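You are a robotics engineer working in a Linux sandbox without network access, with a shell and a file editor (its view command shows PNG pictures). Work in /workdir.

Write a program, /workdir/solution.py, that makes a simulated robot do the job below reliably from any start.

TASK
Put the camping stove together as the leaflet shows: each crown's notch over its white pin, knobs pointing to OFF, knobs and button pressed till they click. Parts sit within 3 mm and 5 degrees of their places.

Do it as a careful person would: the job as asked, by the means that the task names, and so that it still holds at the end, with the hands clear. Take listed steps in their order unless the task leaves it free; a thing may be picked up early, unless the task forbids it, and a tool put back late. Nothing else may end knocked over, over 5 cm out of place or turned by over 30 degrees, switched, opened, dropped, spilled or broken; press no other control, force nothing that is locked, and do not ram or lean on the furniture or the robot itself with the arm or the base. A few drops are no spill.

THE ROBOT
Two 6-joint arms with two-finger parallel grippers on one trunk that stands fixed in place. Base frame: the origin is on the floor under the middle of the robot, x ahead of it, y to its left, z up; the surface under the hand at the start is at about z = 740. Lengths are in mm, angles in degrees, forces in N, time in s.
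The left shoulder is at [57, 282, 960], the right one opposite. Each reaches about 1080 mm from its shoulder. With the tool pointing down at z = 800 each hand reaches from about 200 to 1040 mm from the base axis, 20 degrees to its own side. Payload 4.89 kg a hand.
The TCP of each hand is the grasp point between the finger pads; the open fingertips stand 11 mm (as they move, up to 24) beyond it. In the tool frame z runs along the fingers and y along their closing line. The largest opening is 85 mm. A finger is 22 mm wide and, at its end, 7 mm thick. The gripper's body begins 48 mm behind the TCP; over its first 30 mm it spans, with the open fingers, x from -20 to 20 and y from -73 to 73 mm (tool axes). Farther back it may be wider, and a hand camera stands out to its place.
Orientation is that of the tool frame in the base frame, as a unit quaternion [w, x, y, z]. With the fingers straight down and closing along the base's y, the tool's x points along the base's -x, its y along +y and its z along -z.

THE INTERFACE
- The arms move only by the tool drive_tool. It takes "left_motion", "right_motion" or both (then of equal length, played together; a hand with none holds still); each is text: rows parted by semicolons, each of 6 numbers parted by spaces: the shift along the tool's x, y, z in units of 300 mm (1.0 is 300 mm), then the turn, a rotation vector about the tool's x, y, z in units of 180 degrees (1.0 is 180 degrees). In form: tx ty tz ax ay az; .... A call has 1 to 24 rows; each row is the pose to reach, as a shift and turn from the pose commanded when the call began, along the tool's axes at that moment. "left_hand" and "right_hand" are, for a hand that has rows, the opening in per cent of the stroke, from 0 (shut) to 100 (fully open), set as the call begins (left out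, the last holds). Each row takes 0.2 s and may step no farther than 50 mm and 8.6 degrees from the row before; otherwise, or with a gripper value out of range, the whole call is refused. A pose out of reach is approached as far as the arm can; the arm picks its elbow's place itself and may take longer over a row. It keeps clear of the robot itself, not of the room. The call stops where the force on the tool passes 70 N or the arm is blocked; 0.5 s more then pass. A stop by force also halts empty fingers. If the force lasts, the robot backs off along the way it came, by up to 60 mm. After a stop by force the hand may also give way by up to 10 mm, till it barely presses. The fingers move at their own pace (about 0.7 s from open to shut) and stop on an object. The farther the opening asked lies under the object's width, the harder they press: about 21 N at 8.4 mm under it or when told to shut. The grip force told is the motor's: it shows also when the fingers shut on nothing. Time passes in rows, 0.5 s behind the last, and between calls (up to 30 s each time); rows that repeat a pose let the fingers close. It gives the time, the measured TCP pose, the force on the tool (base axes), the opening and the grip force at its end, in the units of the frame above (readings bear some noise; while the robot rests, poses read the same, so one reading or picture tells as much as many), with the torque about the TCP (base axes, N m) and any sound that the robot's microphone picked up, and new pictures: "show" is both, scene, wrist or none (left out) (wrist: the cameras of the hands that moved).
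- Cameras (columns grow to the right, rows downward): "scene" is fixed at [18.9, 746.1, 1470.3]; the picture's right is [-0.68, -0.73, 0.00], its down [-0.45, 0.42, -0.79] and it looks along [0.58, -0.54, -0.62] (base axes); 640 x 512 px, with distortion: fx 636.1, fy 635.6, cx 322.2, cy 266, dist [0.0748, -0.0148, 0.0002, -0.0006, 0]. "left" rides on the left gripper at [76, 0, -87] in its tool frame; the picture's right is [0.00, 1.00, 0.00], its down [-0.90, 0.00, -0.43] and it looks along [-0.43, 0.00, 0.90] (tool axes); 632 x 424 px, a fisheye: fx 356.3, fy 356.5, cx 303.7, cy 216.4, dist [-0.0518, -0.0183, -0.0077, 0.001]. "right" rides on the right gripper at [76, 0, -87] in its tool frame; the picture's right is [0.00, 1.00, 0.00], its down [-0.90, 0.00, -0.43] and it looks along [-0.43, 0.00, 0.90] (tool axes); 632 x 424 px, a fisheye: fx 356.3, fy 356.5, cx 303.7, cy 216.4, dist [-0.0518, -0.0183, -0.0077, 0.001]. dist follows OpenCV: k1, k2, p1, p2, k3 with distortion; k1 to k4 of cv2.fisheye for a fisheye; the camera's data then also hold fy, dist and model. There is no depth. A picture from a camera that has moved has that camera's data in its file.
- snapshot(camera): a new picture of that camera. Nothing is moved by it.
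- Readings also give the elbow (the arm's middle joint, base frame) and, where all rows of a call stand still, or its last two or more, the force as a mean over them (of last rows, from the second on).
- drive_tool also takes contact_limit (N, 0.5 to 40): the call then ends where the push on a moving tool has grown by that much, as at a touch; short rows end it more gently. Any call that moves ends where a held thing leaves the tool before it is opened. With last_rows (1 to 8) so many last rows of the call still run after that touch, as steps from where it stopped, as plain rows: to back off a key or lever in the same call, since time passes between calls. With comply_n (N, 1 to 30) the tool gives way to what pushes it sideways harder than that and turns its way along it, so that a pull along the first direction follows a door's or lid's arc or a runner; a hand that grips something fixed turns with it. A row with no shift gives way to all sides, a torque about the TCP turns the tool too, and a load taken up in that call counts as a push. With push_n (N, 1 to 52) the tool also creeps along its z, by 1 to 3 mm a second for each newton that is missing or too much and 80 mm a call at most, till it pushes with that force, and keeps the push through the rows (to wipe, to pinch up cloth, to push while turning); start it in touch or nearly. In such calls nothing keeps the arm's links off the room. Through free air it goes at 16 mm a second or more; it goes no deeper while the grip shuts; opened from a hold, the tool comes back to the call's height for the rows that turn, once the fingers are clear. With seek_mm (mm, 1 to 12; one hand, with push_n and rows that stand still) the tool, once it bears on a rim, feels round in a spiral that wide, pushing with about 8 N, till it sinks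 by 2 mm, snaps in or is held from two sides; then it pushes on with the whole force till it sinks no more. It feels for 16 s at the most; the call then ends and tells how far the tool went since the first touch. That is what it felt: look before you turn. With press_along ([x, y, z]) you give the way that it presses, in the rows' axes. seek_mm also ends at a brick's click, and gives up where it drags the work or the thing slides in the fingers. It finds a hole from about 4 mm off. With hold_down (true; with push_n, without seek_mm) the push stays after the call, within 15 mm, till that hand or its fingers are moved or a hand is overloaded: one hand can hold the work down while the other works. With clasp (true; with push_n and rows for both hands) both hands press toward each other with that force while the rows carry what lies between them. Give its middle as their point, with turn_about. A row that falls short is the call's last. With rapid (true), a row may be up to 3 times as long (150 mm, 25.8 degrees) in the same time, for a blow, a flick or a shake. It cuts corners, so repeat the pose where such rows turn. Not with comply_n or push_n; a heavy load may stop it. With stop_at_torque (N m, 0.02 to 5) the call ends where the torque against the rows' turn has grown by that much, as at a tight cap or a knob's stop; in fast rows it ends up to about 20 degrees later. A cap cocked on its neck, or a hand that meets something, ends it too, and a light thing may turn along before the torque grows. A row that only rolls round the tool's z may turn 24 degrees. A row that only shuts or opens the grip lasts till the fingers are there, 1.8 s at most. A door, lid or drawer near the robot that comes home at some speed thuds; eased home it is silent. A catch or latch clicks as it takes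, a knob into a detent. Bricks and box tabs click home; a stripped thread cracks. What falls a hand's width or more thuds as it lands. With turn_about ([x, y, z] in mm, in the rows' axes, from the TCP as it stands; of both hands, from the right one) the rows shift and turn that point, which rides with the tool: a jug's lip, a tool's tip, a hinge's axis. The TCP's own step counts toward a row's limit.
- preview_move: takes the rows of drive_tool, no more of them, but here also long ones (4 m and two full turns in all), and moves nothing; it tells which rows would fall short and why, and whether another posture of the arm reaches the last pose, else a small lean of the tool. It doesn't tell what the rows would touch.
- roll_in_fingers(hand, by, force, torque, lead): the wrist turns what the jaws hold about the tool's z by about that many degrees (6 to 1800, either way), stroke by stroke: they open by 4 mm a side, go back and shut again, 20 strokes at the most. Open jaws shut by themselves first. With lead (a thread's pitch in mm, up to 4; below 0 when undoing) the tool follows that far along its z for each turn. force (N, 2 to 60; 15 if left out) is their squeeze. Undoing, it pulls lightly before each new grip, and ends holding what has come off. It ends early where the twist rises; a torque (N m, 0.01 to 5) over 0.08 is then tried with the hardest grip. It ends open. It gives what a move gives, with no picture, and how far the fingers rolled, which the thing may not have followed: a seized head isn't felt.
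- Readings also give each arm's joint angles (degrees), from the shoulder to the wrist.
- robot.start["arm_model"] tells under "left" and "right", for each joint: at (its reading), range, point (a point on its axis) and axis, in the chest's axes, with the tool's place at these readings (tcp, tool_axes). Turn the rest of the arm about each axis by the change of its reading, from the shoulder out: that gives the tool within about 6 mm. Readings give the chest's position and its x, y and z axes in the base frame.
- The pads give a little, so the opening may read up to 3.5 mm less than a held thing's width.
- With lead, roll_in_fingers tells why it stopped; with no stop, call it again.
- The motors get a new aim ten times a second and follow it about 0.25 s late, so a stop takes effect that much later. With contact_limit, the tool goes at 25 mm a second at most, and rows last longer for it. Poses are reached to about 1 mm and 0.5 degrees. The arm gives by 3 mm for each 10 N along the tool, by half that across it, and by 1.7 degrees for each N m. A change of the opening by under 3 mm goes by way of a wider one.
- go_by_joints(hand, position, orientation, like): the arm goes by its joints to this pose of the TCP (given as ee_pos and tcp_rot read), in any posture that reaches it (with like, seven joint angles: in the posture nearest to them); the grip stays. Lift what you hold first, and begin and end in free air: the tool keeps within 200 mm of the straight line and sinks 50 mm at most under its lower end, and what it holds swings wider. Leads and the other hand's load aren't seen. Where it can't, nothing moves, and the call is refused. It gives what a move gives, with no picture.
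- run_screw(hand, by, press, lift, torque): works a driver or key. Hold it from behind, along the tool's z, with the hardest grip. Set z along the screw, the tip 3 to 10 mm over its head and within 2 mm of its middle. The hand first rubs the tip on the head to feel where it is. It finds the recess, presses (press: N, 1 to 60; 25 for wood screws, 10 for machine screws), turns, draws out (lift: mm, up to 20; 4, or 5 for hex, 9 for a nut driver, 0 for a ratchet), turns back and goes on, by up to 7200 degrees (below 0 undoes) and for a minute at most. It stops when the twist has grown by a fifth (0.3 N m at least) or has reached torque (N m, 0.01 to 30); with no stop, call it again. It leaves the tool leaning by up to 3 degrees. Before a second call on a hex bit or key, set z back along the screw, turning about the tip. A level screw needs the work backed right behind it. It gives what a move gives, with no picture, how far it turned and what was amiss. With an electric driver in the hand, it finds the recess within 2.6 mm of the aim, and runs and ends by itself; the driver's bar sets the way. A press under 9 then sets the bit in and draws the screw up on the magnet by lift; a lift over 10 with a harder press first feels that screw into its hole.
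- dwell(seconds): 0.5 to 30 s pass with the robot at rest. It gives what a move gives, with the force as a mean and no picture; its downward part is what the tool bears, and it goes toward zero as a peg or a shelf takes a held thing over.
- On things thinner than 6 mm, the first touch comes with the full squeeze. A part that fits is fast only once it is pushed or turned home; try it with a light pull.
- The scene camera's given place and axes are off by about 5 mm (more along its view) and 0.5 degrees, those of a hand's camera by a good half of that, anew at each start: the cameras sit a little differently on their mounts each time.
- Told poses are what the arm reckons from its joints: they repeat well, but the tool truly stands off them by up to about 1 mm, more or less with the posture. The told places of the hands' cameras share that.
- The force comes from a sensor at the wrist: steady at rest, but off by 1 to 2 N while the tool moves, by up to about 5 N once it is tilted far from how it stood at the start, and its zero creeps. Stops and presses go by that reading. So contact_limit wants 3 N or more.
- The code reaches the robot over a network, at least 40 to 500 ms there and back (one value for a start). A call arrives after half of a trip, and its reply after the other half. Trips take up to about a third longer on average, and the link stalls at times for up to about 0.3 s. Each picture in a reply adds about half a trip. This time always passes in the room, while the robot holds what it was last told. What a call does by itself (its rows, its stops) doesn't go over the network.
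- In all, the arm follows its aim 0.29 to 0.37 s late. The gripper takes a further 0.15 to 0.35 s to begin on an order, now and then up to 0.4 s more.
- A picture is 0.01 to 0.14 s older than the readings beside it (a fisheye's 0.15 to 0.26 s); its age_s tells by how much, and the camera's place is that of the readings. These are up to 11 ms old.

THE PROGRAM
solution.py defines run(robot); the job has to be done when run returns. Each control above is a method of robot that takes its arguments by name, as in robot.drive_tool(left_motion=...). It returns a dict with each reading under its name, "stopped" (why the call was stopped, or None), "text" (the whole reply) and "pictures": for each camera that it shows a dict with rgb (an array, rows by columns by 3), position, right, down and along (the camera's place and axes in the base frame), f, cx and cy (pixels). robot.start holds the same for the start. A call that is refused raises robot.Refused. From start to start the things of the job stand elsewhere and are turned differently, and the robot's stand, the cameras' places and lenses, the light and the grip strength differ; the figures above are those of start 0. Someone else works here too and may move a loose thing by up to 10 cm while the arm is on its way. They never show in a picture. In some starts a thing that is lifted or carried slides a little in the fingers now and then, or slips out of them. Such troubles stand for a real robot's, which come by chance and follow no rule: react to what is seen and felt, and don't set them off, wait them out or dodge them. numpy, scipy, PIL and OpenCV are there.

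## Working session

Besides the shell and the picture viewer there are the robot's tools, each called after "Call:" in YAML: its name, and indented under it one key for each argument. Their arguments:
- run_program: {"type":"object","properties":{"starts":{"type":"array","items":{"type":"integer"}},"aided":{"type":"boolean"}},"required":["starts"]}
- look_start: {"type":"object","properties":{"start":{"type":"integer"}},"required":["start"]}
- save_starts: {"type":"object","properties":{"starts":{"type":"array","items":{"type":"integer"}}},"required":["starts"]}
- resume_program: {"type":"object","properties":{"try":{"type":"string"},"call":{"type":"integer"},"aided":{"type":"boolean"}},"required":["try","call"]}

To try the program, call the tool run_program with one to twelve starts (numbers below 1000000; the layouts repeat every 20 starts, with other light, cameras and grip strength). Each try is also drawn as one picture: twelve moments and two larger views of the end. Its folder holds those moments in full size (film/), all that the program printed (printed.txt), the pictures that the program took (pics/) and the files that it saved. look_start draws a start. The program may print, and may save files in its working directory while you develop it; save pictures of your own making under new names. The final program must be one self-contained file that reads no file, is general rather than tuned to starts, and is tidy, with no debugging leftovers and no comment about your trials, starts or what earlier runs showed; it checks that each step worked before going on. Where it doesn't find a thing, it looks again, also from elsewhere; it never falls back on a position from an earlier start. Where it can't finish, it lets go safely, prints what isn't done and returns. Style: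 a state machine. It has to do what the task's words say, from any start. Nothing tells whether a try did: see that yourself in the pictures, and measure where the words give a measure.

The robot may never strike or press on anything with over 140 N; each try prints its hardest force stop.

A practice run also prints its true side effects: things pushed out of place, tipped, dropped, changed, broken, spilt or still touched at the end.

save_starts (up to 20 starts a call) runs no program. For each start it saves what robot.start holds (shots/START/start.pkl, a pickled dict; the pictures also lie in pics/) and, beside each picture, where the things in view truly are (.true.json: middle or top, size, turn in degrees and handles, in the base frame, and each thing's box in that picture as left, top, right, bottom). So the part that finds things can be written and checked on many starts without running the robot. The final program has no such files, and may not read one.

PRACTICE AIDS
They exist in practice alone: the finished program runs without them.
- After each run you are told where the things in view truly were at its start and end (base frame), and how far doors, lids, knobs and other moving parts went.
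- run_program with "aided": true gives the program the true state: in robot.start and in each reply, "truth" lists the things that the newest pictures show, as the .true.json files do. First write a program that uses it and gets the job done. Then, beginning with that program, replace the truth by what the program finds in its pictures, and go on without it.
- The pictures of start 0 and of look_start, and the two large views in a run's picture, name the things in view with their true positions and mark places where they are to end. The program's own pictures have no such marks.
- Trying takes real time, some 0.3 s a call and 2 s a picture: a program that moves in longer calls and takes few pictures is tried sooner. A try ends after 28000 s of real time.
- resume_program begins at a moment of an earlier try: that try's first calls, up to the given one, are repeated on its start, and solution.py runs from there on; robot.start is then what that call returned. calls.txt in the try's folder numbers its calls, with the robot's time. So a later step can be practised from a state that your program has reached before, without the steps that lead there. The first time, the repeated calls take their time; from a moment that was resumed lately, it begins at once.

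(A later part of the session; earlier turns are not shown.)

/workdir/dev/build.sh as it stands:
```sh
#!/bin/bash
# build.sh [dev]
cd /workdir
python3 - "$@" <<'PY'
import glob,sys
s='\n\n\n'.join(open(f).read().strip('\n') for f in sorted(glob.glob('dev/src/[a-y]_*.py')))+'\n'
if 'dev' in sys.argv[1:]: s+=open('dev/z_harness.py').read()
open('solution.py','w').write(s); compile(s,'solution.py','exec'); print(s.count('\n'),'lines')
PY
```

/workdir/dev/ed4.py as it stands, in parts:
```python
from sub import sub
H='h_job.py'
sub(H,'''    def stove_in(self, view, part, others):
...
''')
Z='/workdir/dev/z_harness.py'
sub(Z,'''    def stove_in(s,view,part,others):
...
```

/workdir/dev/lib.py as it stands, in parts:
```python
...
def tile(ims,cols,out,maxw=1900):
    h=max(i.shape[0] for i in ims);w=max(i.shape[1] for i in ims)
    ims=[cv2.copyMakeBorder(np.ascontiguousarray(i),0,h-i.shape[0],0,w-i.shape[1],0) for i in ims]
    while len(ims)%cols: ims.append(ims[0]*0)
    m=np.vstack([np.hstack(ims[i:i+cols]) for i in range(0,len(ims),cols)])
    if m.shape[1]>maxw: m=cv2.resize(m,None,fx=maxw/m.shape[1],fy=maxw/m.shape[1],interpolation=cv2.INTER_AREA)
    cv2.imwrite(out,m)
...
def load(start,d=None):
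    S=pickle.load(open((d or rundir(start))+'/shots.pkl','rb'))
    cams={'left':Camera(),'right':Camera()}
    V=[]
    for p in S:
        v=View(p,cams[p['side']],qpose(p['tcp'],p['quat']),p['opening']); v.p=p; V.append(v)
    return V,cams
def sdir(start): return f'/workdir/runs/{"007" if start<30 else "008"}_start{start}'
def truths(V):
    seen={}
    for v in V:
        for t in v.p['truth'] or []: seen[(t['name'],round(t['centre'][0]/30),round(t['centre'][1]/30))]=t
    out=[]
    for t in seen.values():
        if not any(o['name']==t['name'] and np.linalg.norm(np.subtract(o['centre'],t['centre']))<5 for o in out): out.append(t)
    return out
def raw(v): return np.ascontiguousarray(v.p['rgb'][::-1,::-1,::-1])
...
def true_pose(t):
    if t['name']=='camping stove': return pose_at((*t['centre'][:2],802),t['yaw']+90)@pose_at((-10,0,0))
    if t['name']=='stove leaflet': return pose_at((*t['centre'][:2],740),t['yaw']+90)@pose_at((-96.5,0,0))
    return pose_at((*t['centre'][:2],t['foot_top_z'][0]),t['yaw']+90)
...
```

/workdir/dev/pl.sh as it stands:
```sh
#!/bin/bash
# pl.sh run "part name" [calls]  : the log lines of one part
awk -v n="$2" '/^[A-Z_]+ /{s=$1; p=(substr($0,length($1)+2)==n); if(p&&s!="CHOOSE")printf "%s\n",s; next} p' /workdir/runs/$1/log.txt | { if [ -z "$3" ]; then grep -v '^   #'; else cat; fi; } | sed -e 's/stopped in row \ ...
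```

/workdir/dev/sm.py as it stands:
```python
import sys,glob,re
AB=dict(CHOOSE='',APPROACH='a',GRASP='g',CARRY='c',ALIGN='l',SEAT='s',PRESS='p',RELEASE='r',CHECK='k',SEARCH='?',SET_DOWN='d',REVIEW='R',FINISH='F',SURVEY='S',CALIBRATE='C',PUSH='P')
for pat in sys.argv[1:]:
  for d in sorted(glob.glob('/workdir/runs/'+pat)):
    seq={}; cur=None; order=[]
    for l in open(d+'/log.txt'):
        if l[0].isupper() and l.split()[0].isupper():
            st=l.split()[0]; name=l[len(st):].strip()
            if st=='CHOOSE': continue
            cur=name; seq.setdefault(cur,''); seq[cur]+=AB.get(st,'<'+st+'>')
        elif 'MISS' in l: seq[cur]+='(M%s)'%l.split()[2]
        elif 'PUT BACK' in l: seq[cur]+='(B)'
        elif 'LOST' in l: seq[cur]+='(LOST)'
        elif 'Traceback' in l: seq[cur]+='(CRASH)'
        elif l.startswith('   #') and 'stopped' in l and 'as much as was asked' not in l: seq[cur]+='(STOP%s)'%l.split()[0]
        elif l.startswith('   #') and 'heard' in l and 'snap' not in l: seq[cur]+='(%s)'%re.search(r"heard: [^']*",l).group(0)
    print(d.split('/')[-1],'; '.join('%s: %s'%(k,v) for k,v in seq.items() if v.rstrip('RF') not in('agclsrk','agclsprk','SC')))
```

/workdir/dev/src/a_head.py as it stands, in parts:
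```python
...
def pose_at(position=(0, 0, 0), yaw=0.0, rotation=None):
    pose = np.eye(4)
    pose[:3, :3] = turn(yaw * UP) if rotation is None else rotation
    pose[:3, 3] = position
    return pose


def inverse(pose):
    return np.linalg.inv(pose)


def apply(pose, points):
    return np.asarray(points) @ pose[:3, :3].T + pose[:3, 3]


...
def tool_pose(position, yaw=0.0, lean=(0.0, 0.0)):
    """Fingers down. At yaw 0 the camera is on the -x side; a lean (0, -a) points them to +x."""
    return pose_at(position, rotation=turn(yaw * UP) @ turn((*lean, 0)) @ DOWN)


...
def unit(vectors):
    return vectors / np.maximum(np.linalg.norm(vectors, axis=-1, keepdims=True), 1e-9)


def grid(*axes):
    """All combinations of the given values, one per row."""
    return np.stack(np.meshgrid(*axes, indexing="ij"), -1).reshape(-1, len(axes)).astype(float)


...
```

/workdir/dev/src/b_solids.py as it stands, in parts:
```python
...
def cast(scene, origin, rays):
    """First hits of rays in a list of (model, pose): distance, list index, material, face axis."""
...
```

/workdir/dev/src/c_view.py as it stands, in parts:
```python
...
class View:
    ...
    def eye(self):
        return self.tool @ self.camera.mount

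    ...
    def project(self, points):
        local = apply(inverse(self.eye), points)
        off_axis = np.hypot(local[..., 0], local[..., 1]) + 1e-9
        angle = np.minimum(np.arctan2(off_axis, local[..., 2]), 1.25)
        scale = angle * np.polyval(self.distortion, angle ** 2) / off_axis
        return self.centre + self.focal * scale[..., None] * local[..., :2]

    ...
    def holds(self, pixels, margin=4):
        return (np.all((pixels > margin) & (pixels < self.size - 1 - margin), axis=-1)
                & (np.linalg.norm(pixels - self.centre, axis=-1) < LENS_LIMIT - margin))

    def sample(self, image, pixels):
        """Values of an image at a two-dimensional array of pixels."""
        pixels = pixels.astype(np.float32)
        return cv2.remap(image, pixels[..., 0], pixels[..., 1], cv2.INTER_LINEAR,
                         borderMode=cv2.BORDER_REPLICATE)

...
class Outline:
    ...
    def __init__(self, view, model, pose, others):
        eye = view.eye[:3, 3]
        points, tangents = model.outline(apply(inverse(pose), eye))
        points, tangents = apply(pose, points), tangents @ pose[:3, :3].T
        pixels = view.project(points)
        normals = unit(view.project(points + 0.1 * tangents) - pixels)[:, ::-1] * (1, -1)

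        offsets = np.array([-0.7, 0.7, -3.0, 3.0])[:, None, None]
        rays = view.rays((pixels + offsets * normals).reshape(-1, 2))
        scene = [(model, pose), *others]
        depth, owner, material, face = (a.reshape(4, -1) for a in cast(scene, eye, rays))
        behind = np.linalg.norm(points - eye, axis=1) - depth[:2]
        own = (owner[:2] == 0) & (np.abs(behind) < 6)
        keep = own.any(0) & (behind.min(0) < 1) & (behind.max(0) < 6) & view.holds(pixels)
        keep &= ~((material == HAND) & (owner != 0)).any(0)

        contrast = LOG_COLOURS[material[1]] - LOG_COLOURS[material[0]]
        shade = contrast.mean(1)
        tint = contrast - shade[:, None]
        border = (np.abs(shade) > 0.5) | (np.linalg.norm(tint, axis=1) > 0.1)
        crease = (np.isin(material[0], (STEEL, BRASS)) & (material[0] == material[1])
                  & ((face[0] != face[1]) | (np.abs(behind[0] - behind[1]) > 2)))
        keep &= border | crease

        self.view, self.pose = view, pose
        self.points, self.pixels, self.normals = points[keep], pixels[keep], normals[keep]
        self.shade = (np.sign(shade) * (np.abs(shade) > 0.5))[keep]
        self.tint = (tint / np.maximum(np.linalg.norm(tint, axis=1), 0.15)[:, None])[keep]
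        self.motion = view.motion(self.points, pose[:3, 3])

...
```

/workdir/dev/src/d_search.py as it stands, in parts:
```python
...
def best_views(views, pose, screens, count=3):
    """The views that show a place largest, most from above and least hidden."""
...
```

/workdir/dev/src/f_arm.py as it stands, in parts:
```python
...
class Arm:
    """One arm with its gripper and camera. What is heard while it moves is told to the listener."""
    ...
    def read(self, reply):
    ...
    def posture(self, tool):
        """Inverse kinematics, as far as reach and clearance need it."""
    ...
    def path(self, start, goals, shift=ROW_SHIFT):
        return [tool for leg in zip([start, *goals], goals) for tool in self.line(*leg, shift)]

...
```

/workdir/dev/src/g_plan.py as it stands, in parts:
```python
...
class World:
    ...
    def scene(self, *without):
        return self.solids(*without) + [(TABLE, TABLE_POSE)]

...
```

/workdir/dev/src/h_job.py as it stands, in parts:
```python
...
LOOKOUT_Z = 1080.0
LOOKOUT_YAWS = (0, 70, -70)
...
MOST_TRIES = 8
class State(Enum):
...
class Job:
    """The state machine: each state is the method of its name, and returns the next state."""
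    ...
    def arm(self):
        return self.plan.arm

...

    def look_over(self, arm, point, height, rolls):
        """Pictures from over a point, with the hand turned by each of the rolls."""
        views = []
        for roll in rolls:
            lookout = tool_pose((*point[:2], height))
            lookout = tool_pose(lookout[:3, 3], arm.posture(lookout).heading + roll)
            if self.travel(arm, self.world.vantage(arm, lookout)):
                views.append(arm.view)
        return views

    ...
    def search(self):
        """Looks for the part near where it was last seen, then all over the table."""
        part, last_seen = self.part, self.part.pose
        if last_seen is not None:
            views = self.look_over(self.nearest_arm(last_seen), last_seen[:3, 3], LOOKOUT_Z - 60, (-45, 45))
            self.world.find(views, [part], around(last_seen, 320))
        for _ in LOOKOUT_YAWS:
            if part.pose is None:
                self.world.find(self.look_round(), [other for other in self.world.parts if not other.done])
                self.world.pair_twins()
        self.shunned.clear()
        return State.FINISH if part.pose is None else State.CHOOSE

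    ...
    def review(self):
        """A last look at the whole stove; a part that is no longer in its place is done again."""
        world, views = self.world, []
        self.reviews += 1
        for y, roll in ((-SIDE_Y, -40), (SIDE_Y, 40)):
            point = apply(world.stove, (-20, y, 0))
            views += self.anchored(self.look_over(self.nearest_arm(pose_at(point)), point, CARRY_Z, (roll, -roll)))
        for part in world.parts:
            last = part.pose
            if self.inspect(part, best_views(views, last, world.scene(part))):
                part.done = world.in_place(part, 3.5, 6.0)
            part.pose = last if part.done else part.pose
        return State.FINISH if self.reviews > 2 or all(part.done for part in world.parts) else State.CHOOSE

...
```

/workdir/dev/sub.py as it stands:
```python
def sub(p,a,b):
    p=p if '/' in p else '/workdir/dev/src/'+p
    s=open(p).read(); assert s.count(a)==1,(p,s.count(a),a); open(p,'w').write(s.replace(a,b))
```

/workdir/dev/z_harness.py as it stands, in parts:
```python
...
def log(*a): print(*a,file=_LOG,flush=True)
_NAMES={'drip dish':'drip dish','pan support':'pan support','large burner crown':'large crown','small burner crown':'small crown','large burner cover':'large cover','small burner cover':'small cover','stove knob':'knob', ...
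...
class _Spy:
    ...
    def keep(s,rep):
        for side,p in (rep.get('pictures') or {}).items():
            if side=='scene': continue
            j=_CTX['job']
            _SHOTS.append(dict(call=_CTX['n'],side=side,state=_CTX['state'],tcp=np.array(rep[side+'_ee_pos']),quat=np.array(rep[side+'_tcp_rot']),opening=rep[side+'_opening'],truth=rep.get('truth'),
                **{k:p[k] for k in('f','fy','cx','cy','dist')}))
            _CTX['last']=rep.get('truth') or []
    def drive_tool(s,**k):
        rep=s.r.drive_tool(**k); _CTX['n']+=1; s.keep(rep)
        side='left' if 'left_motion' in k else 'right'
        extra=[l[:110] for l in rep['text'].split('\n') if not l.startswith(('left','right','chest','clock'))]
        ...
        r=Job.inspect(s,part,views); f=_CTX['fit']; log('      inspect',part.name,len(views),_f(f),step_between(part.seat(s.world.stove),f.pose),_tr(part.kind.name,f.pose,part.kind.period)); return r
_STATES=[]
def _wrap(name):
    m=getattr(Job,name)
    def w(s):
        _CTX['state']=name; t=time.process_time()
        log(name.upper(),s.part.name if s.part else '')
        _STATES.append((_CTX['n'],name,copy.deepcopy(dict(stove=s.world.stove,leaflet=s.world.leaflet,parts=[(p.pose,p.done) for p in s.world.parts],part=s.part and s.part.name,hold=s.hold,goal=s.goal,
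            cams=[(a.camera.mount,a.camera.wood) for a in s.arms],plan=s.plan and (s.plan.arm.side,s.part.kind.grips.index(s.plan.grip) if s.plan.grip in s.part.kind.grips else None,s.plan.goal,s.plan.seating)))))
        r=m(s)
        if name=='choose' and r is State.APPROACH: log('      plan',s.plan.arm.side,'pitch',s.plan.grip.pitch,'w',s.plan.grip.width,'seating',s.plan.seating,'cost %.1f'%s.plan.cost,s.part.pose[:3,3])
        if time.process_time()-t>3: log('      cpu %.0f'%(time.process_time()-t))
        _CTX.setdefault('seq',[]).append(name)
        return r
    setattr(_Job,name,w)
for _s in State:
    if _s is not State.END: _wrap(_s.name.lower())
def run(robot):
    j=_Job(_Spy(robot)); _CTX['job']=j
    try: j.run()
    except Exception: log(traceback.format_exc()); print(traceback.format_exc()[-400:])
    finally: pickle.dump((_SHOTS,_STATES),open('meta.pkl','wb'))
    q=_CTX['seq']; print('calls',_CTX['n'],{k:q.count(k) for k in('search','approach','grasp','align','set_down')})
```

View /workdir/runs/011_start11/film.png

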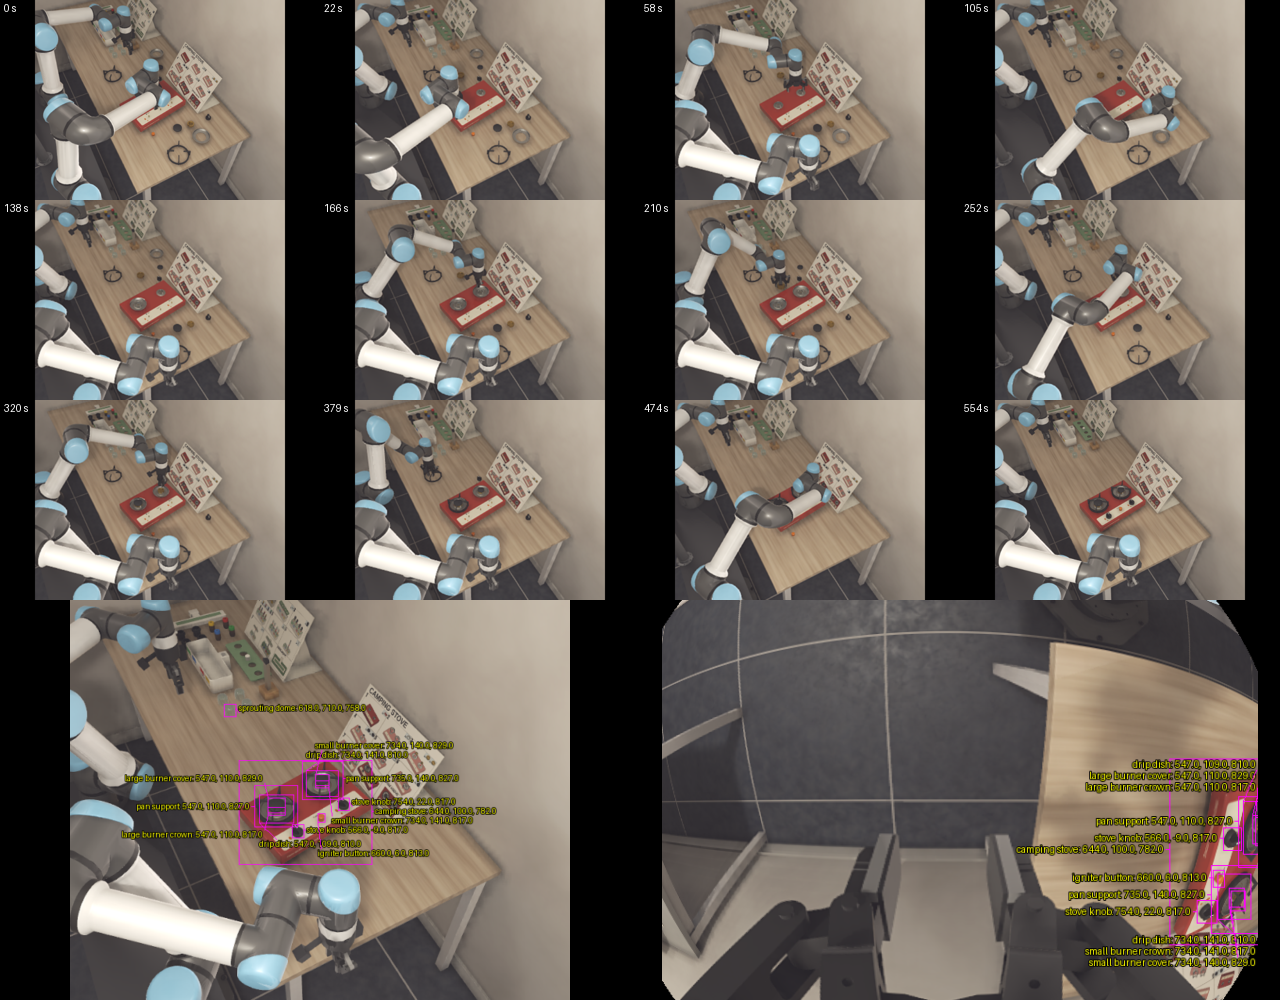

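```bash
cd /workdir; bash dev/pl.sh 011_start11 "large crown" c | head -16; grep -n "^5[01]\b" runs/011_start11/calls.txt | cut -c1-300 | head; head -c 600 runs/011_start11/calls.txt; cd dev; cat > u6.py <<'EOF'
from lib import *
ims=[]
for s in range(20,40):
    V,c=load(s,sdir(s)); T=[t for t in truths(V) if t['name']=='camping stove'][0]; P=true_pose(T)
    best=None
    for v in V:
        pts=apply(P,grid((-120,80),(-130,130),(10,))); d=np.linalg.norm(v.eye[:3,3]-P[:3,3]); o=v.eye[:3,3]-P[:3,3]
        dep=cast([v.hand],v.eye[:3,3],unit(pts-v.eye[:3,3]))[0]
        w=(v.holds(v.project(pts))&np.isinf(dep)).mean()**4*o[2]**3/d**4
        if best is None or w>best[0]: best=(w,v)
    v=best[1]; xs=np.arange(90,-125,-.8); ys=np.arange(150,-150,-.8)
    px=v.project(apply(P,np.c_[grid(xs,ys),np.full(len(xs)*len(ys),6.)])).reshape(len(xs),len(ys),2)
    im=np.clip(v.sample(v.raw.astype(np.float32),px)[...,::-1]*(150/np.percentile(v.raw,80)),0,255).astype(np.uint8).copy(); cv2.putText(im,str(s),(3,13),0,.5,(0,255,255),1); ims.append(im)
tile(ims,5,'m.png')
EOF
OMP_NUM_THREADS=1 python3 u6.py
```

```text
APPROACH  #46 t176 l rows 16 {'left_hand': 90, 'show': 'wrist'} [702.6 405.9 829.2] F [0.4 0.8 0.1] op 77.7 
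 examine large crown [702.7 406.7 739.8] sup 0.72 q 0.70 n 231 err[-0.3 0.7 -0.2] yaw -0.0 tilt 0.0/0
GRASP  #47 t177 l rows 1 [702.8 406.9 815.2] F [0.9 0.5 0.3] op 77.7 
 #48 t181 l rows 14 {'contact_limit': 5.0} [703.1 406.4 768.9] F [0.5 0.1 0.4] op 77.7 
 #49 t183 l rows 5 {'left_hand': 0.0} [703.1 406.5 769.1] F [0.3 0.3 0.2] op 57.6 
CARRY  #50 t184 l rows 4 [703.1 406.4 829.2] F [ 0.9 0.4 -1.1] op 57.6 
 #51 t188 l rows 19 {'show': 'wrist'} [598.8 207.2 896.4] F [ 0.3 0.8 -0.2] op 0.0 ['heard: thud', 'stopped in row 13 (left hand): the held thing left the tool; the commanded pose is now the
 #52 t190 l rows 5 {'show': 'wrist'} [598.9 207.5 897. ] F [0.1 0.3 0.4] op 0.0 
 LOST
 #53 t191 l rows 4 [598.7 207.3 927. ] F [0.1 0. 0. ] op 0.0 
SEARCH  #54 t195 l rows 16 {'left_hand': 100.0, 'show': 'wrist'} [ 598.9 207.6 1019.8] F [ 0. 0.2 -0.3] op 84.7 
 #55 t199 l rows 15 {'left_hand': 100.0, 'show': 'wrist'} [ 599.4 208.1 1019.9] F [0.4 0.1 0.2] op 84.7 
 examine large crown [656. 301.7 739.5] sup 0.86 q 0.83 n 518 
 plan left pitch 0 w 57.0 seating True cost 0.4 [656. 301.7 739.5]
APPROACH  #56 t202 l rows 8 {'left_hand': 90, 'show': 'wrist'} [655.9 301.6 829.7] F [ 0.5 0.4 -0.4] op 76.8 
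 examine large crown [656.5 301.8 740.2] sup 0.75 q 0.72 n 241 err[0.5 0.8 0.2] yaw 0.2 tilt 0.1/0
50:50 184.5 s drive_tool
51:51 187.8 s drive_tool
1 3.5 s drive_tool
2 6.8 s drive_tool
3 9.9 s drive_tool
4 13.2 s drive_tool
5 16.4 s drive_tool
6 17.9 s drive_tool
7 21.5 s drive_tool
8 24.6 s drive_tool
9 28.0 s drive_tool
10 31.1 s drive_tool
11 41.5 s drive_tool
12 45.3 s drive_tool
13 49.0 s drive_tool
14 53.4 s drive_tool
15 57.9 s drive_tool
16 61.6 s drive_tool
17 65.4 s drive_tool
18 99.3 s drive_tool
19 105.0 s drive_tool
20 106.0 s drive_tool
21 109.5 s drive_tool
22 111.8 s drive_tool
23 113.2 s drive_tool
24 118.7 s drive_tool
25 121.2 s drive_tool
26 122.9 s drive_tool
27 126.4 s drive_tool
28 127.7 s drive_tool
29 128.8 s dri
```

View /workdir/dev/m.png

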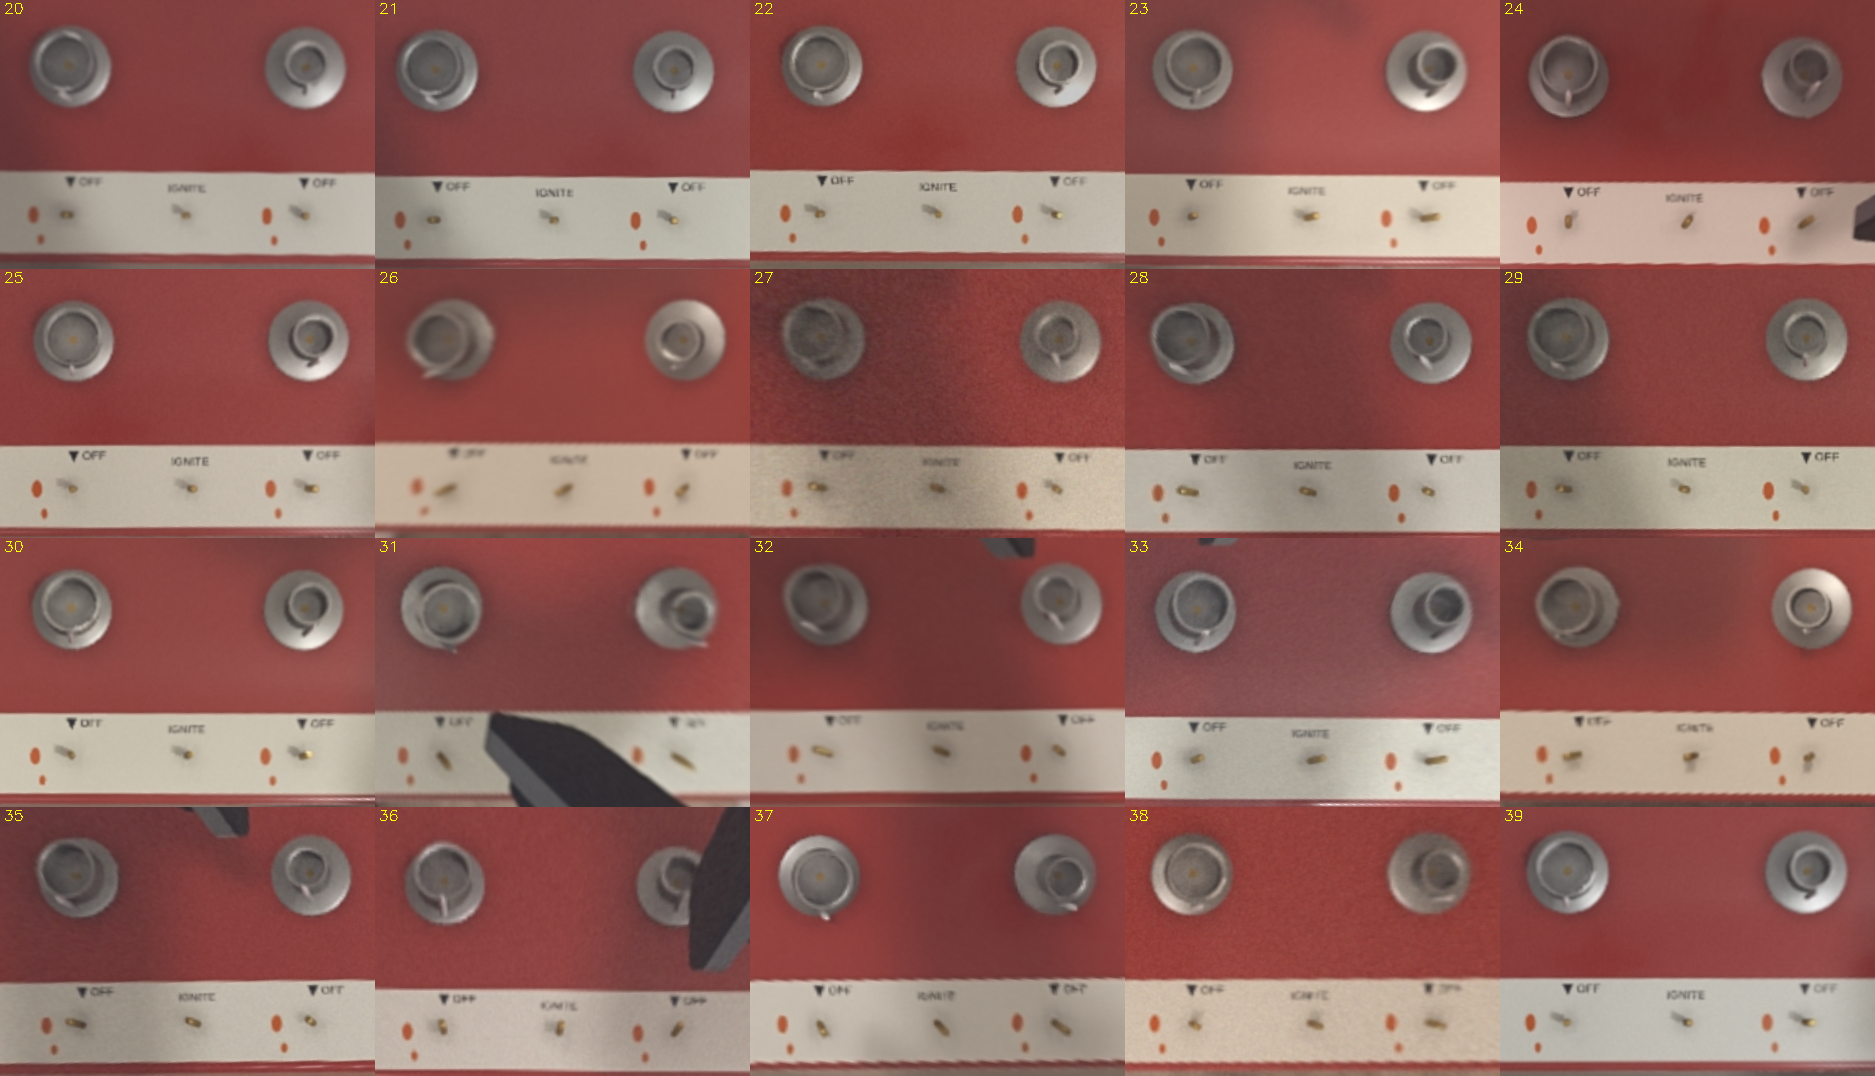

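```bash
cd /workdir/dev; cat > ed5.py <<'EOF'
from sub import sub
H='h_job.py'
sub(H,"best_views(views, last, world.scene(part))","best_views(views, last, [])")
sub('c_view.py',"behind = np.linalg.norm(points - eye, axis=1) - depth[:2]","behind = np.linalg.norm(points - eye, axis=1) - np.minimum(depth[:2], 1e4)")
Z='/workdir/dev/z_harness.py'
sub(Z,'''_STATES=[]
''','''_STATES=[]
_DROP=__DROP__
if _DROP:
    _dropped=set(); _move=Arm.move
    def _dmove(a,*goals,**k):
        j=_CTX['job']
        if j and _CTX['state']=='carry' and k.get('shift')==30 and j.part.name not in _dropped and (_DROP is True or j.part.name in _DROP):
            _dropped.add(j.part.name); rng=np.random.default_rng(int(a.tool[0,3]*10))
            poses=a.path(a.tool,goals,30); i=int(len(poses)*rng.uniform(0.35,1.0)); i=min(i,len(poses)-1)
            if i: _move(a,*poses[:i])
            _move(a,*poses[i:i+3],opening=j.plan.grip.width+8); log('      DROPPED at',apply(inverse(j.world.stove),(a.tool@j.hold)[:3,3]))
            _move(a,opening=0,rest=4); return False
        return _move(a,*goals,**k)
    Arm.move=_dmove
    _finish,_search=Job.finish,Job.search
    def _dfinish(s):
        if s.part is not None and not s.part.done and s.hold is None:
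            log('      SKIPPED'); s.world.parts.remove(s.part); s.part=None; return State.CHOOSE
        return _finish(s)
    def _dsearch(s):
        r=_search(s)
        for t in _CTX['all'].values():
            if _NAMES.get(t['name'])==s.part.kind.name: log('      LIES',apply(inverse(s.world.stove),t['centre']),'tilt',t['tilt'])
        return r
    Job.finish,Job.search=_dfinish,_dsearch
''')
sub(Z,'''            _CTX['last']=rep.get('truth') or []
''','''            _CTX['last']=rep.get('truth') or []
            if _CTX['state']!='search': _CTX['all']={}
            _CTX.setdefault('all',{}).update({(t['name'],round(t['centre'][0]/10),round(t['centre'][1]/10)):t for t in _CTX['last']})
''')
sub('/workdir/dev/build.sh',"s+=open('dev/z_harness.py').read()","s+=open('dev/z_harness.py').read().replace('__DROP__',sys.argv[2] if len(sys.argv)>2 else 'False')")
EOF
python3 ed5.py; bash build.sh dev True
```

```text
1799 lines
```

Call:
run_program:
  starts: [6,7,8,10]
  aided: true

```text
start 6: the program ran to its end; ended at 221 s after 50 calls; force stops 0; side effects: none; picture: runs/012_start6/film.png
truly, at the start (base frame, mm): camping stove middle [606.0, 179.0, 782.0], turned 167.0 degrees; drip dish middle [744.0, 469.0, 748.0], turned 89.0 degrees; pan support middle [584.0, 573.0, 765.0], turned 118.0 degrees; large burner crown middle [537.0, 427.0, 750.0], turned 66.0 degrees; large burner cover middle [677.0, -163.0, 747.0], turned 16.0 degrees; drip dish middle [922.0, -161.0, 748.0], turned 171.0 degrees; pan support middle [557.0, -307.0, 765.0], turned -11.0 degrees; small burner crown middle [470.0, -100.0, 750.0], turned 69.0 degrees; small burner cover middle [631.0, 427.0, 747.0], turned -163.0 degrees; stove knob middle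 [798.0, 636.0, 753.0], turned 50.0 degrees; stove knob middle [786.0, -118.0, 753.0], turned -64.0 degrees; igniter button middle [794.0, -285.0, 749.0], turned -167.0 degrees; sprouting dome middle [568.0, 710.0, 758.0], turned 90.0 degrees; sprouting dome middle [643.0, 710.0, 758.0], turned 90.0 degrees; lamp post middle [758.0, 745.0, 831.0], turned -90.0 degrees; stove leaflet middle [942.0, 130.0, 873.0], turned -90.0 degrees
truly, at the end (base frame, mm): camping stove middle [606.0, 179.0, 782.0], turned 167.0 degrees; drip dish middle [744.0, 469.0, 748.0], turned 89.0 degrees; pan support middle [584.0, 573.0, 765.0], turned 118.0 degrees; large burner crown middle [537.0, 427.0, 750.0], turned 66.0 degrees; large burner cover middle [677.0, -163.0, 747.0], turned 16.0 degrees; drip dish middle [764.0, -71.0, 755.0], turned 175.0 degrees; pan support middle [557.0, -307.0, 765.0], turned -11.0 degrees; small burner crown middle [470.0, -100.0, 750.0], turned 69.0 degrees; small burner cover middle [631.0, 427.0, 747.0], turned -163.0 degrees; stove knob middle [798.0, 636.0, 753.0], turned 50.0 degrees; stove knob middle [791.0, -128.0, 753.0], turned -73.0 degrees; igniter button middle [794.0, -285.0, 749.0], turned -167.0 degrees; stove leaflet middle [942.0, 130.0, 873.0], turned -90.0 degrees; sprouting dome middle [643.0, 710.0, 758.0], turned 90.0 degrees
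unt,a.camera.wood) for a in s.arms],plan=s.plan and (s.plan.arm.side,s.part.kind.grips.index(s.plan.grip) if s.plan.grip in s.part.kind.grips else None,s.plan.goal,s.plan.seating)))))
                                                                                                                                                  ^^^^^^^^^^^
AttributeError: 'NoneType' object has no attribute 'kind'

calls 50 {'search': 8, 'approach': 8, 'grasp': 1, 'align': 0, 'set_down': 0}

start 7: the program ran to its end; ended at 350 s after 89 calls; force stops 0; side effects: none; picture: runs/012_start7/film.png
truly, at the start (base frame, mm): camping stove middle [635.0, 114.0, 782.0], turned -91.0 degrees; drip dish middle [854.0, 490.0, 748.0], turned 104.0 degrees; pan support middle [503.0, 526.0, 765.0], turned 94.0 degrees; large burner crown middle [420.0, 317.0, 750.0], turned 17.0 degrees; large burner cover middle [436.0, 204.0, 747.0], turned -58.0 degrees; drip dish middle [706.0, -253.0, 748.0], turned -178.0 degrees; pan support middle [515.0, -263.0, 765.0], turned -73.0 degrees; small burner crown middle [434.0, -77.0, 750.0], turned 106.0 degrees; small burner cover middle [677.0, 502.0, 747.0], turned 118.0 degrees; stove knob middle [681.0, 394.0, 753.0], turned 122.0 degrees; stove knob middle [805.0, -165.0, 753.0], turned 141.0 degrees; igniter button middle [721.0, -119.0, 749.0], turned 122.0 degrees; sprouting dome middle [593.0, 710.0, 758.0], turned 90.0 degrees; stove leaflet middle [892.0, 130.0, 873.0], turned -90.0 degrees; lamp post middle [708.0, 745.0, 831.0], turned -90.0 degrees; sprouting dome middle [518.0, 710.0, 758.0], turned 90.0 degrees
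truly, at the end (base frame, mm): camping stove middle [635.0, 114.0, 782.0], turned -91.0 degrees; drip dish middle [662.0, 208.0, 810.0], turned 68.0 degrees; pan support middle [503.0, 526.0, 765.0], turned 94.0 degrees; large burner crown middle [420.0, 317.0, 750.0], turned 17.0 degrees; large burner cover middle [436.0, 204.0, 747.0], turned -58.0 degrees; drip dish middle [659.0, 18.0, 810.0], turned -149.0 degrees; pan support middle [515.0, -263.0, 765.0], turned -73.0 degrees; small burner crown middle [434.0, -77.0, 750.0], turned 106.0 degrees; small burner cover middle [677.0, 502.0, 747.0], turned 118.0 degrees; stove knob middle [674.0, 396.0, 753.0], turned 130.0 degrees; stove knob middle [805.0, -165.0, 753.0], turned 141.0 degrees; igniter button middle [721.0, -119.0, 749.0], turned 122.0 degrees; sprouting dome middle [518.0, 710.0, 758.0], turned 90.0 degrees; sprouting dome middle [593.0, 710.0, 758.0], turned 90.0 degrees; sprouting dome middle [518.0, 785.0, 758.0], turned 90.0 degrees; sprouting dome middle [593.0, 785.0, 758.0], turned 90.0 degrees
unt,a.camera.wood) for a in s.arms],plan=s.plan and (s.plan.arm.side,s.part.kind.grips.index(s.plan.grip) if s.plan.grip in s.part.kind.grips else None,s.plan.goal,s.plan.seating)))))
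                                                                                                                                                  ^^^^^^^^^^^
AttributeError: 'NoneType' object has no attribute 'kind'

calls 89 {'search': 3, 'approach': 4, 'grasp': 4, 'align': 1, 'set_down': 0}

start 8: the program ran to its end; ended at 346 s after 86 calls; force stops 0; side effects: none; picture: runs/012_start8/film.png
truly, at the start (base frame, mm): camping stove middle [628.0, 130.0, 782.0], turned -90.0 degrees; drip dish middle [729.0, 547.0, 748.0], turned 61.0 degrees; pan support middle [332.0, 475.0, 765.0], turned 116.0 degrees; large burner crown middle [597.0, 420.0, 750.0], turned 168.0 degrees; large burner cover middle [702.0, -151.0, 747.0], turned -51.0 degrees; drip dish middle [782.0, -287.0, 748.0], turned -40.0 degrees; pan support middle [521.0, -251.0, 765.0], turned -90.0 degrees; small burner crown middle [564.0, -120.0, 750.0], turned -161.0 degrees; small burner cover middle [729.0, 416.0, 747.0], turned 55.0 degrees; stove knob middle [835.0, 411.0, 753.0], turned -129.0 degrees; stove knob middle [457.0, -24.0, 753.0], turned 116.0 degrees; igniter button middle [797.0, -161.0, 749.0], turned -83.0 degrees; sprouting dome middle [518.0, 710.0, 758.0], turned 90.0 degrees; sprouting dome middle [593.0, 710.0, 758.0], turned 90.0 degrees; lamp post middle [708.0, 745.0, 831.0], turned -90.0 degrees; sprouting dome middle [518.0, 785.0, 758.0], turned 90.0 degrees
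truly, at the end (base frame, mm): camping stove middle [628.0, 130.0, 782.0], turned -90.0 degrees; drip dish middle [653.0, 225.0, 810.0], turned 36.0 degrees; pan support middle [332.0, 475.0, 765.0], turned 116.0 degrees; large burner crown middle [597.0, 420.0, 750.0], turned 168.0 degrees; large burner cover middle [702.0, -151.0, 747.0], turned -51.0 degrees; drip dish middle [653.0, 36.0, 810.0], turned -11.0 degrees; pan support middle [521.0, -251.0, 765.0], turned -90.0 degrees; small burner crown middle [564.0, -120.0, 750.0], turned -161.0 degrees; small burner cover middle [729.0, 416.0, 747.0], turned 55.0 degrees; stove knob middle [835.0, 411.0, 753.0], turned -129.0 degrees; stove knob middle [457.0, -24.0, 753.0], turned 116.0 degrees; igniter button middle [797.0, -161.0, 749.0], turned -83.0 degrees; sprouting dome middle [518.0, 710.0, 758.0], turned 90.0 degrees; sprouting dome middle [593.0, 710.0, 758.0], turned 90.0 degrees; sprouting dome middle [518.0, 785.0, 758.0], turned 90.0 degrees; sprouting dome middle [593.0, 785.0, 758.0], turned 90.0 degrees
unt,a.camera.wood) for a in s.arms],plan=s.plan and (s.plan.arm.side,s.part.kind.grips.index(s.plan.grip) if s.plan.grip in s.part.kind.grips else None,s.plan.goal,s.plan.seating)))))
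                                                                                                                                                  ^^^^^^^^^^^
AttributeError: 'NoneType' object has no attribute 'kind'

calls 86 {'search': 3, 'approach': 4, 'grasp': 3, 'align': 1, 'set_down': 0}

start 10: the program ran to its end; ended at 545 s after 180 calls; force stops 0; side effects: none; picture: runs/012_start10/film.png
truly, at the start (base frame, mm): camping stove middle [778.0, 130.0, 782.0], turned -90.0 degrees; drip dish middle [912.0, 574.0, 748.0], turned -138.0 degrees; pan support middle [683.0, 573.0, 765.0], turned 16.0 degrees; large burner crown middle [532.0, 242.0, 750.0], turned 170.0 degrees; large burner cover middle [691.0, -123.0, 747.0], turned 97.0 degrees; drip dish middle [912.0, -283.0, 748.0], turned -24.0 degrees; pan support middle [730.0, -266.0, 765.0], turned -124.0 degrees; small burner crown middle [562.0, 146.0, 750.0], turned -128.0 degrees; small burner cover middle [947.0, 393.0, 747.0], turned -98.0 degrees; stove knob middle [778.0, 382.0, 753.0], turned -96.0 degrees; stove knob middle [546.0, -62.0, 753.0], turned 160.0 degrees; igniter button middle [884.0, -144.0, 749.0], turned -46.0 degrees
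truly, at the end (base frame, mm): camping stove middle [778.0, 130.0, 782.0], turned -90.0 degrees; drip dish middle [802.0, 225.0, 810.0], turned -163.0 degrees; pan support middle [683.0, 573.0, 765.0], turned 16.0 degrees; large burner crown middle [803.0, 225.0, 817.0], turned -90.0 degrees; large burner cover middle [803.0, 225.0, 829.0], turned 123.0 degrees; drip dish middle [803.0, 34.0, 810.0], turned 5.0 degrees; pan support middle [730.0, -266.0, 765.0], turned -124.0 degrees; small burner crown middle [916.0, 30.0, 750.0], turned -115.0 degrees; small burner cover middle [876.0, 218.0, 812.0], turned -95.0 degrees; stove knob middle [778.0, 382.0, 753.0], turned -96.0 degrees; stove knob middle [546.0, -62.0, 753.0], turned 160.0 degrees; igniter button middle [884.0, -144.0, 749.0], turned -46.0 degrees; stove leaflet middle [1047.0, 117.0, 873.0], turned -91.0 degrees
unt,a.camera.wood) for a in s.arms],plan=s.plan and (s.plan.arm.side,s.part.kind.grips.index(s.plan.grip) if s.plan.grip in s.part.kind.grips else None,s.plan.goal,s.plan.seating)))))
                                                                                                                                                  ^^^^^^^^^^^
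AttributeError: 'NoneType' object has no attribute 'kind'

calls 180 {'search': 21, 'approach': 18, 'grasp': 11, 'align': 4, 'set_down': 0}
```

```bash
cd /workdir; python3 dev/sm.py '012*'; for r in runs/012*; do echo $r; grep -E "DROPPED|LIES|SKIPPED|^CARRY" $r/log.txt | sed 's/  */ /g' | uniq | awk '/^CARRY/{n=$0;next} /DROPPED/{printf "\n%s", n} {printf "%s", $0}'; echo; done | cut -c1-260
```

```text
012_start10 left drip dish: ag?agc(heard: thud)(LOST)?agclsrk; right drip dish: agc(heard: thud)(LOST)?agclsrk; large crown: agc(LOST)?agclsrk; small crown: agc(LOST)????????F; large cover: agc(LOST)?agclsrk; small cover: agc(LOST)?a?a?a?a?a?a?a?F(CRASH)
012_start6 left drip dish: agc(heard: thud)(LOST)?a?a?a?a?a?a?a?F(CRASH)
012_start7 left drip dish: agc(LOST)?ag?agclsrk; right drip dish: agc(LOST)?F(CRASH)
012_start8 left drip dish: agc(LOST)?agclsrk; right drip dish: a?agc(LOST)?F(CRASH)
runs/012_start10
 LIES [144. 443.8 -54.7] tilt 0 LIES [ 143.7 -413.2 -54.6] tilt 0 LIES [133. 499.8 -54.7] tilt 0
CARRY left drip dish DROPPED at [ 81.7 285.8 60.4] LIES [133. 499.8 -54.7] tilt 0 LIES [ 143.7 -413.2 -54.6] tilt 0 LIES [ 95.9 341.8 -54.7] tilt 0
CARRY right drip dish DROPPED at [ 90.8 -255.3 59.3] LIES [34.9 94.9 7.4] tilt 0 LIES [ 143.7 -413.2 -54.6] tilt 0 LIES [ 100.8 -288.2 -54.6] tilt 0
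CARRY large crown DROPPED at [35.2 96. 65.8] LIES [-236.1 111.9 -52.6] tilt 0 LIES [-52.1 103.9 9.4] tilt 0
CARRY small crown DROPPED at [ 35.6 -94.7 64.3] LIES [-206.1 15.9 -52.6] tilt 0 LIES [ 147.8 -100.2 -52.6] tilt 0 LIES [-206.1 15.9 -52.6] tilt 0 LIES [ 147.8 -100.2 -52.6] tilt 0 LIES [-206.1 15.9 -52.6] tilt 0 LIES [ 147.8 -100.2 -52.6] tilt 0 LIES [-206.1 1
CARRY large cover DROPPED at [18. 41.9 81. ] LIES [ -77.2 -253.1 -55.6] tilt 0 LIES [-10.1 -24.1 6.4] tilt 0
CARRY small cover DROPPED at [90. 43.3 80.6] LIES [178.9 262.8 -55.7] tilt 0 LIES [107.9 87.8 9.4] tilt 19 SKIPPED
runs/012_start6

CARRY left drip dish DROPPED at [181. 168.5 116.4] LIES [-302.8 71.9 -54.6] tilt 0 LIES [273.7 382.1 -54. ] tilt 0 LIES [220.1 208.4 -47.2] tilt 7 LIES [-302.8 71.9 -54.6] tilt 0 LIES [220.1 208.4 -47.2] tilt 7 LIES [-302.8 71.9 -54.6] tilt 0 LIES [220.1 208.4
runs/012_start7

CARRY left drip dish DROPPED at [112.2 214.7 59.6] LIES [218.7 381.7 -54.1] tilt 0 LIES [ 89.4 -364.8 -54.5] tilt 0 LIES [117.2 280.1 -54.1] tilt 0 LIES [ 89.4 -364.8 -54.5] tilt 0 LIES [147.7 340.9 -54.1] tilt 0
CARRY right drip dish DROPPED at [ 34.7 -95.1 59.4] LIES [33.9 94.9 7.9] tilt 0 LIES [ 89.4 -364.8 -54.5] tilt 0 LIES [ 35.7 -95.1 7.8] tilt 0 SKIPPED
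runs/012_start8

CARRY left drip dish DROPPED at [34.7 95.2 60.3] LIES [111.3 416.9 -54.8] tilt 0 LIES [ 164.3 -417.1 -54.6] tilt 0 LIES [ 36.3 103.9 10.3] tilt 3 LIES [35.3 94.9 7.3] tilt 0 LIES [ 100.3 -413.1 -54.6] tilt 0 LIES [ 79.3 -411.1 -54.6] tilt 0
CARRY right drip dish DROPPED at [ 35.6 -94.7 60.4] LIES [35.3 94.9 7.3] tilt 0 LIES [ 79.3 -411.1 -54.6] tilt 0 LIES [ 35.3 -94.1 7.3] tilt 0 SKIPPED
```

```bash
cd /workdir/dev; cat > ed6.py <<'EOF'
from sub import sub
H='h_job.py'
sub(H,'''    def look_over(self, arm, point, height, rolls):
        """Pictures from over a point, with the hand turned by each of the rolls."""
        views = []
        for roll in rolls:
            lookout = tool_pose((*point[:2], height))
            lookout = tool_pose(lookout[:3, 3], arm.posture(lookout).heading + roll)
''','''    def look_over(self, arm, point, height, rolls, standoff=0.0):
        """Pictures from over a point or from a little short of it, the hand turned by each of the rolls."""
        views = []
        for roll in rolls:
            lookout = tool_pose((*point[:2], height))
            lookout = tool_pose(lookout[:3, 3], arm.posture(lookout).heading + roll) @ pose_at((standoff, 0, 0))
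''')
sub(H,"last_seen[:3, 3], LOOKOUT_Z - 60, (-45, 45))","last_seen[:3, 3], LOOKOUT_Z - 80,\n                                   (-110, 0, 110), 70)")
Z='/workdir/dev/z_harness.py'
sub(Z,"plan=s.plan and (s.plan.arm.side","plan=s.part and s.plan and (s.plan.arm.side")
sub(Z,"rng.uniform(0.35,1.0)","rng.uniform(0.3,0.9)")
sub(Z,"    Arm.move=_dmove\n","    Arm.move=_dmove; MOST_TRIES=4; LOOKOUT_YAWS=LOOKOUT_YAWS[:1]\n")
EOF
python3 ed6.py; bash build.sh dev True
```

```text
1800 lines
```

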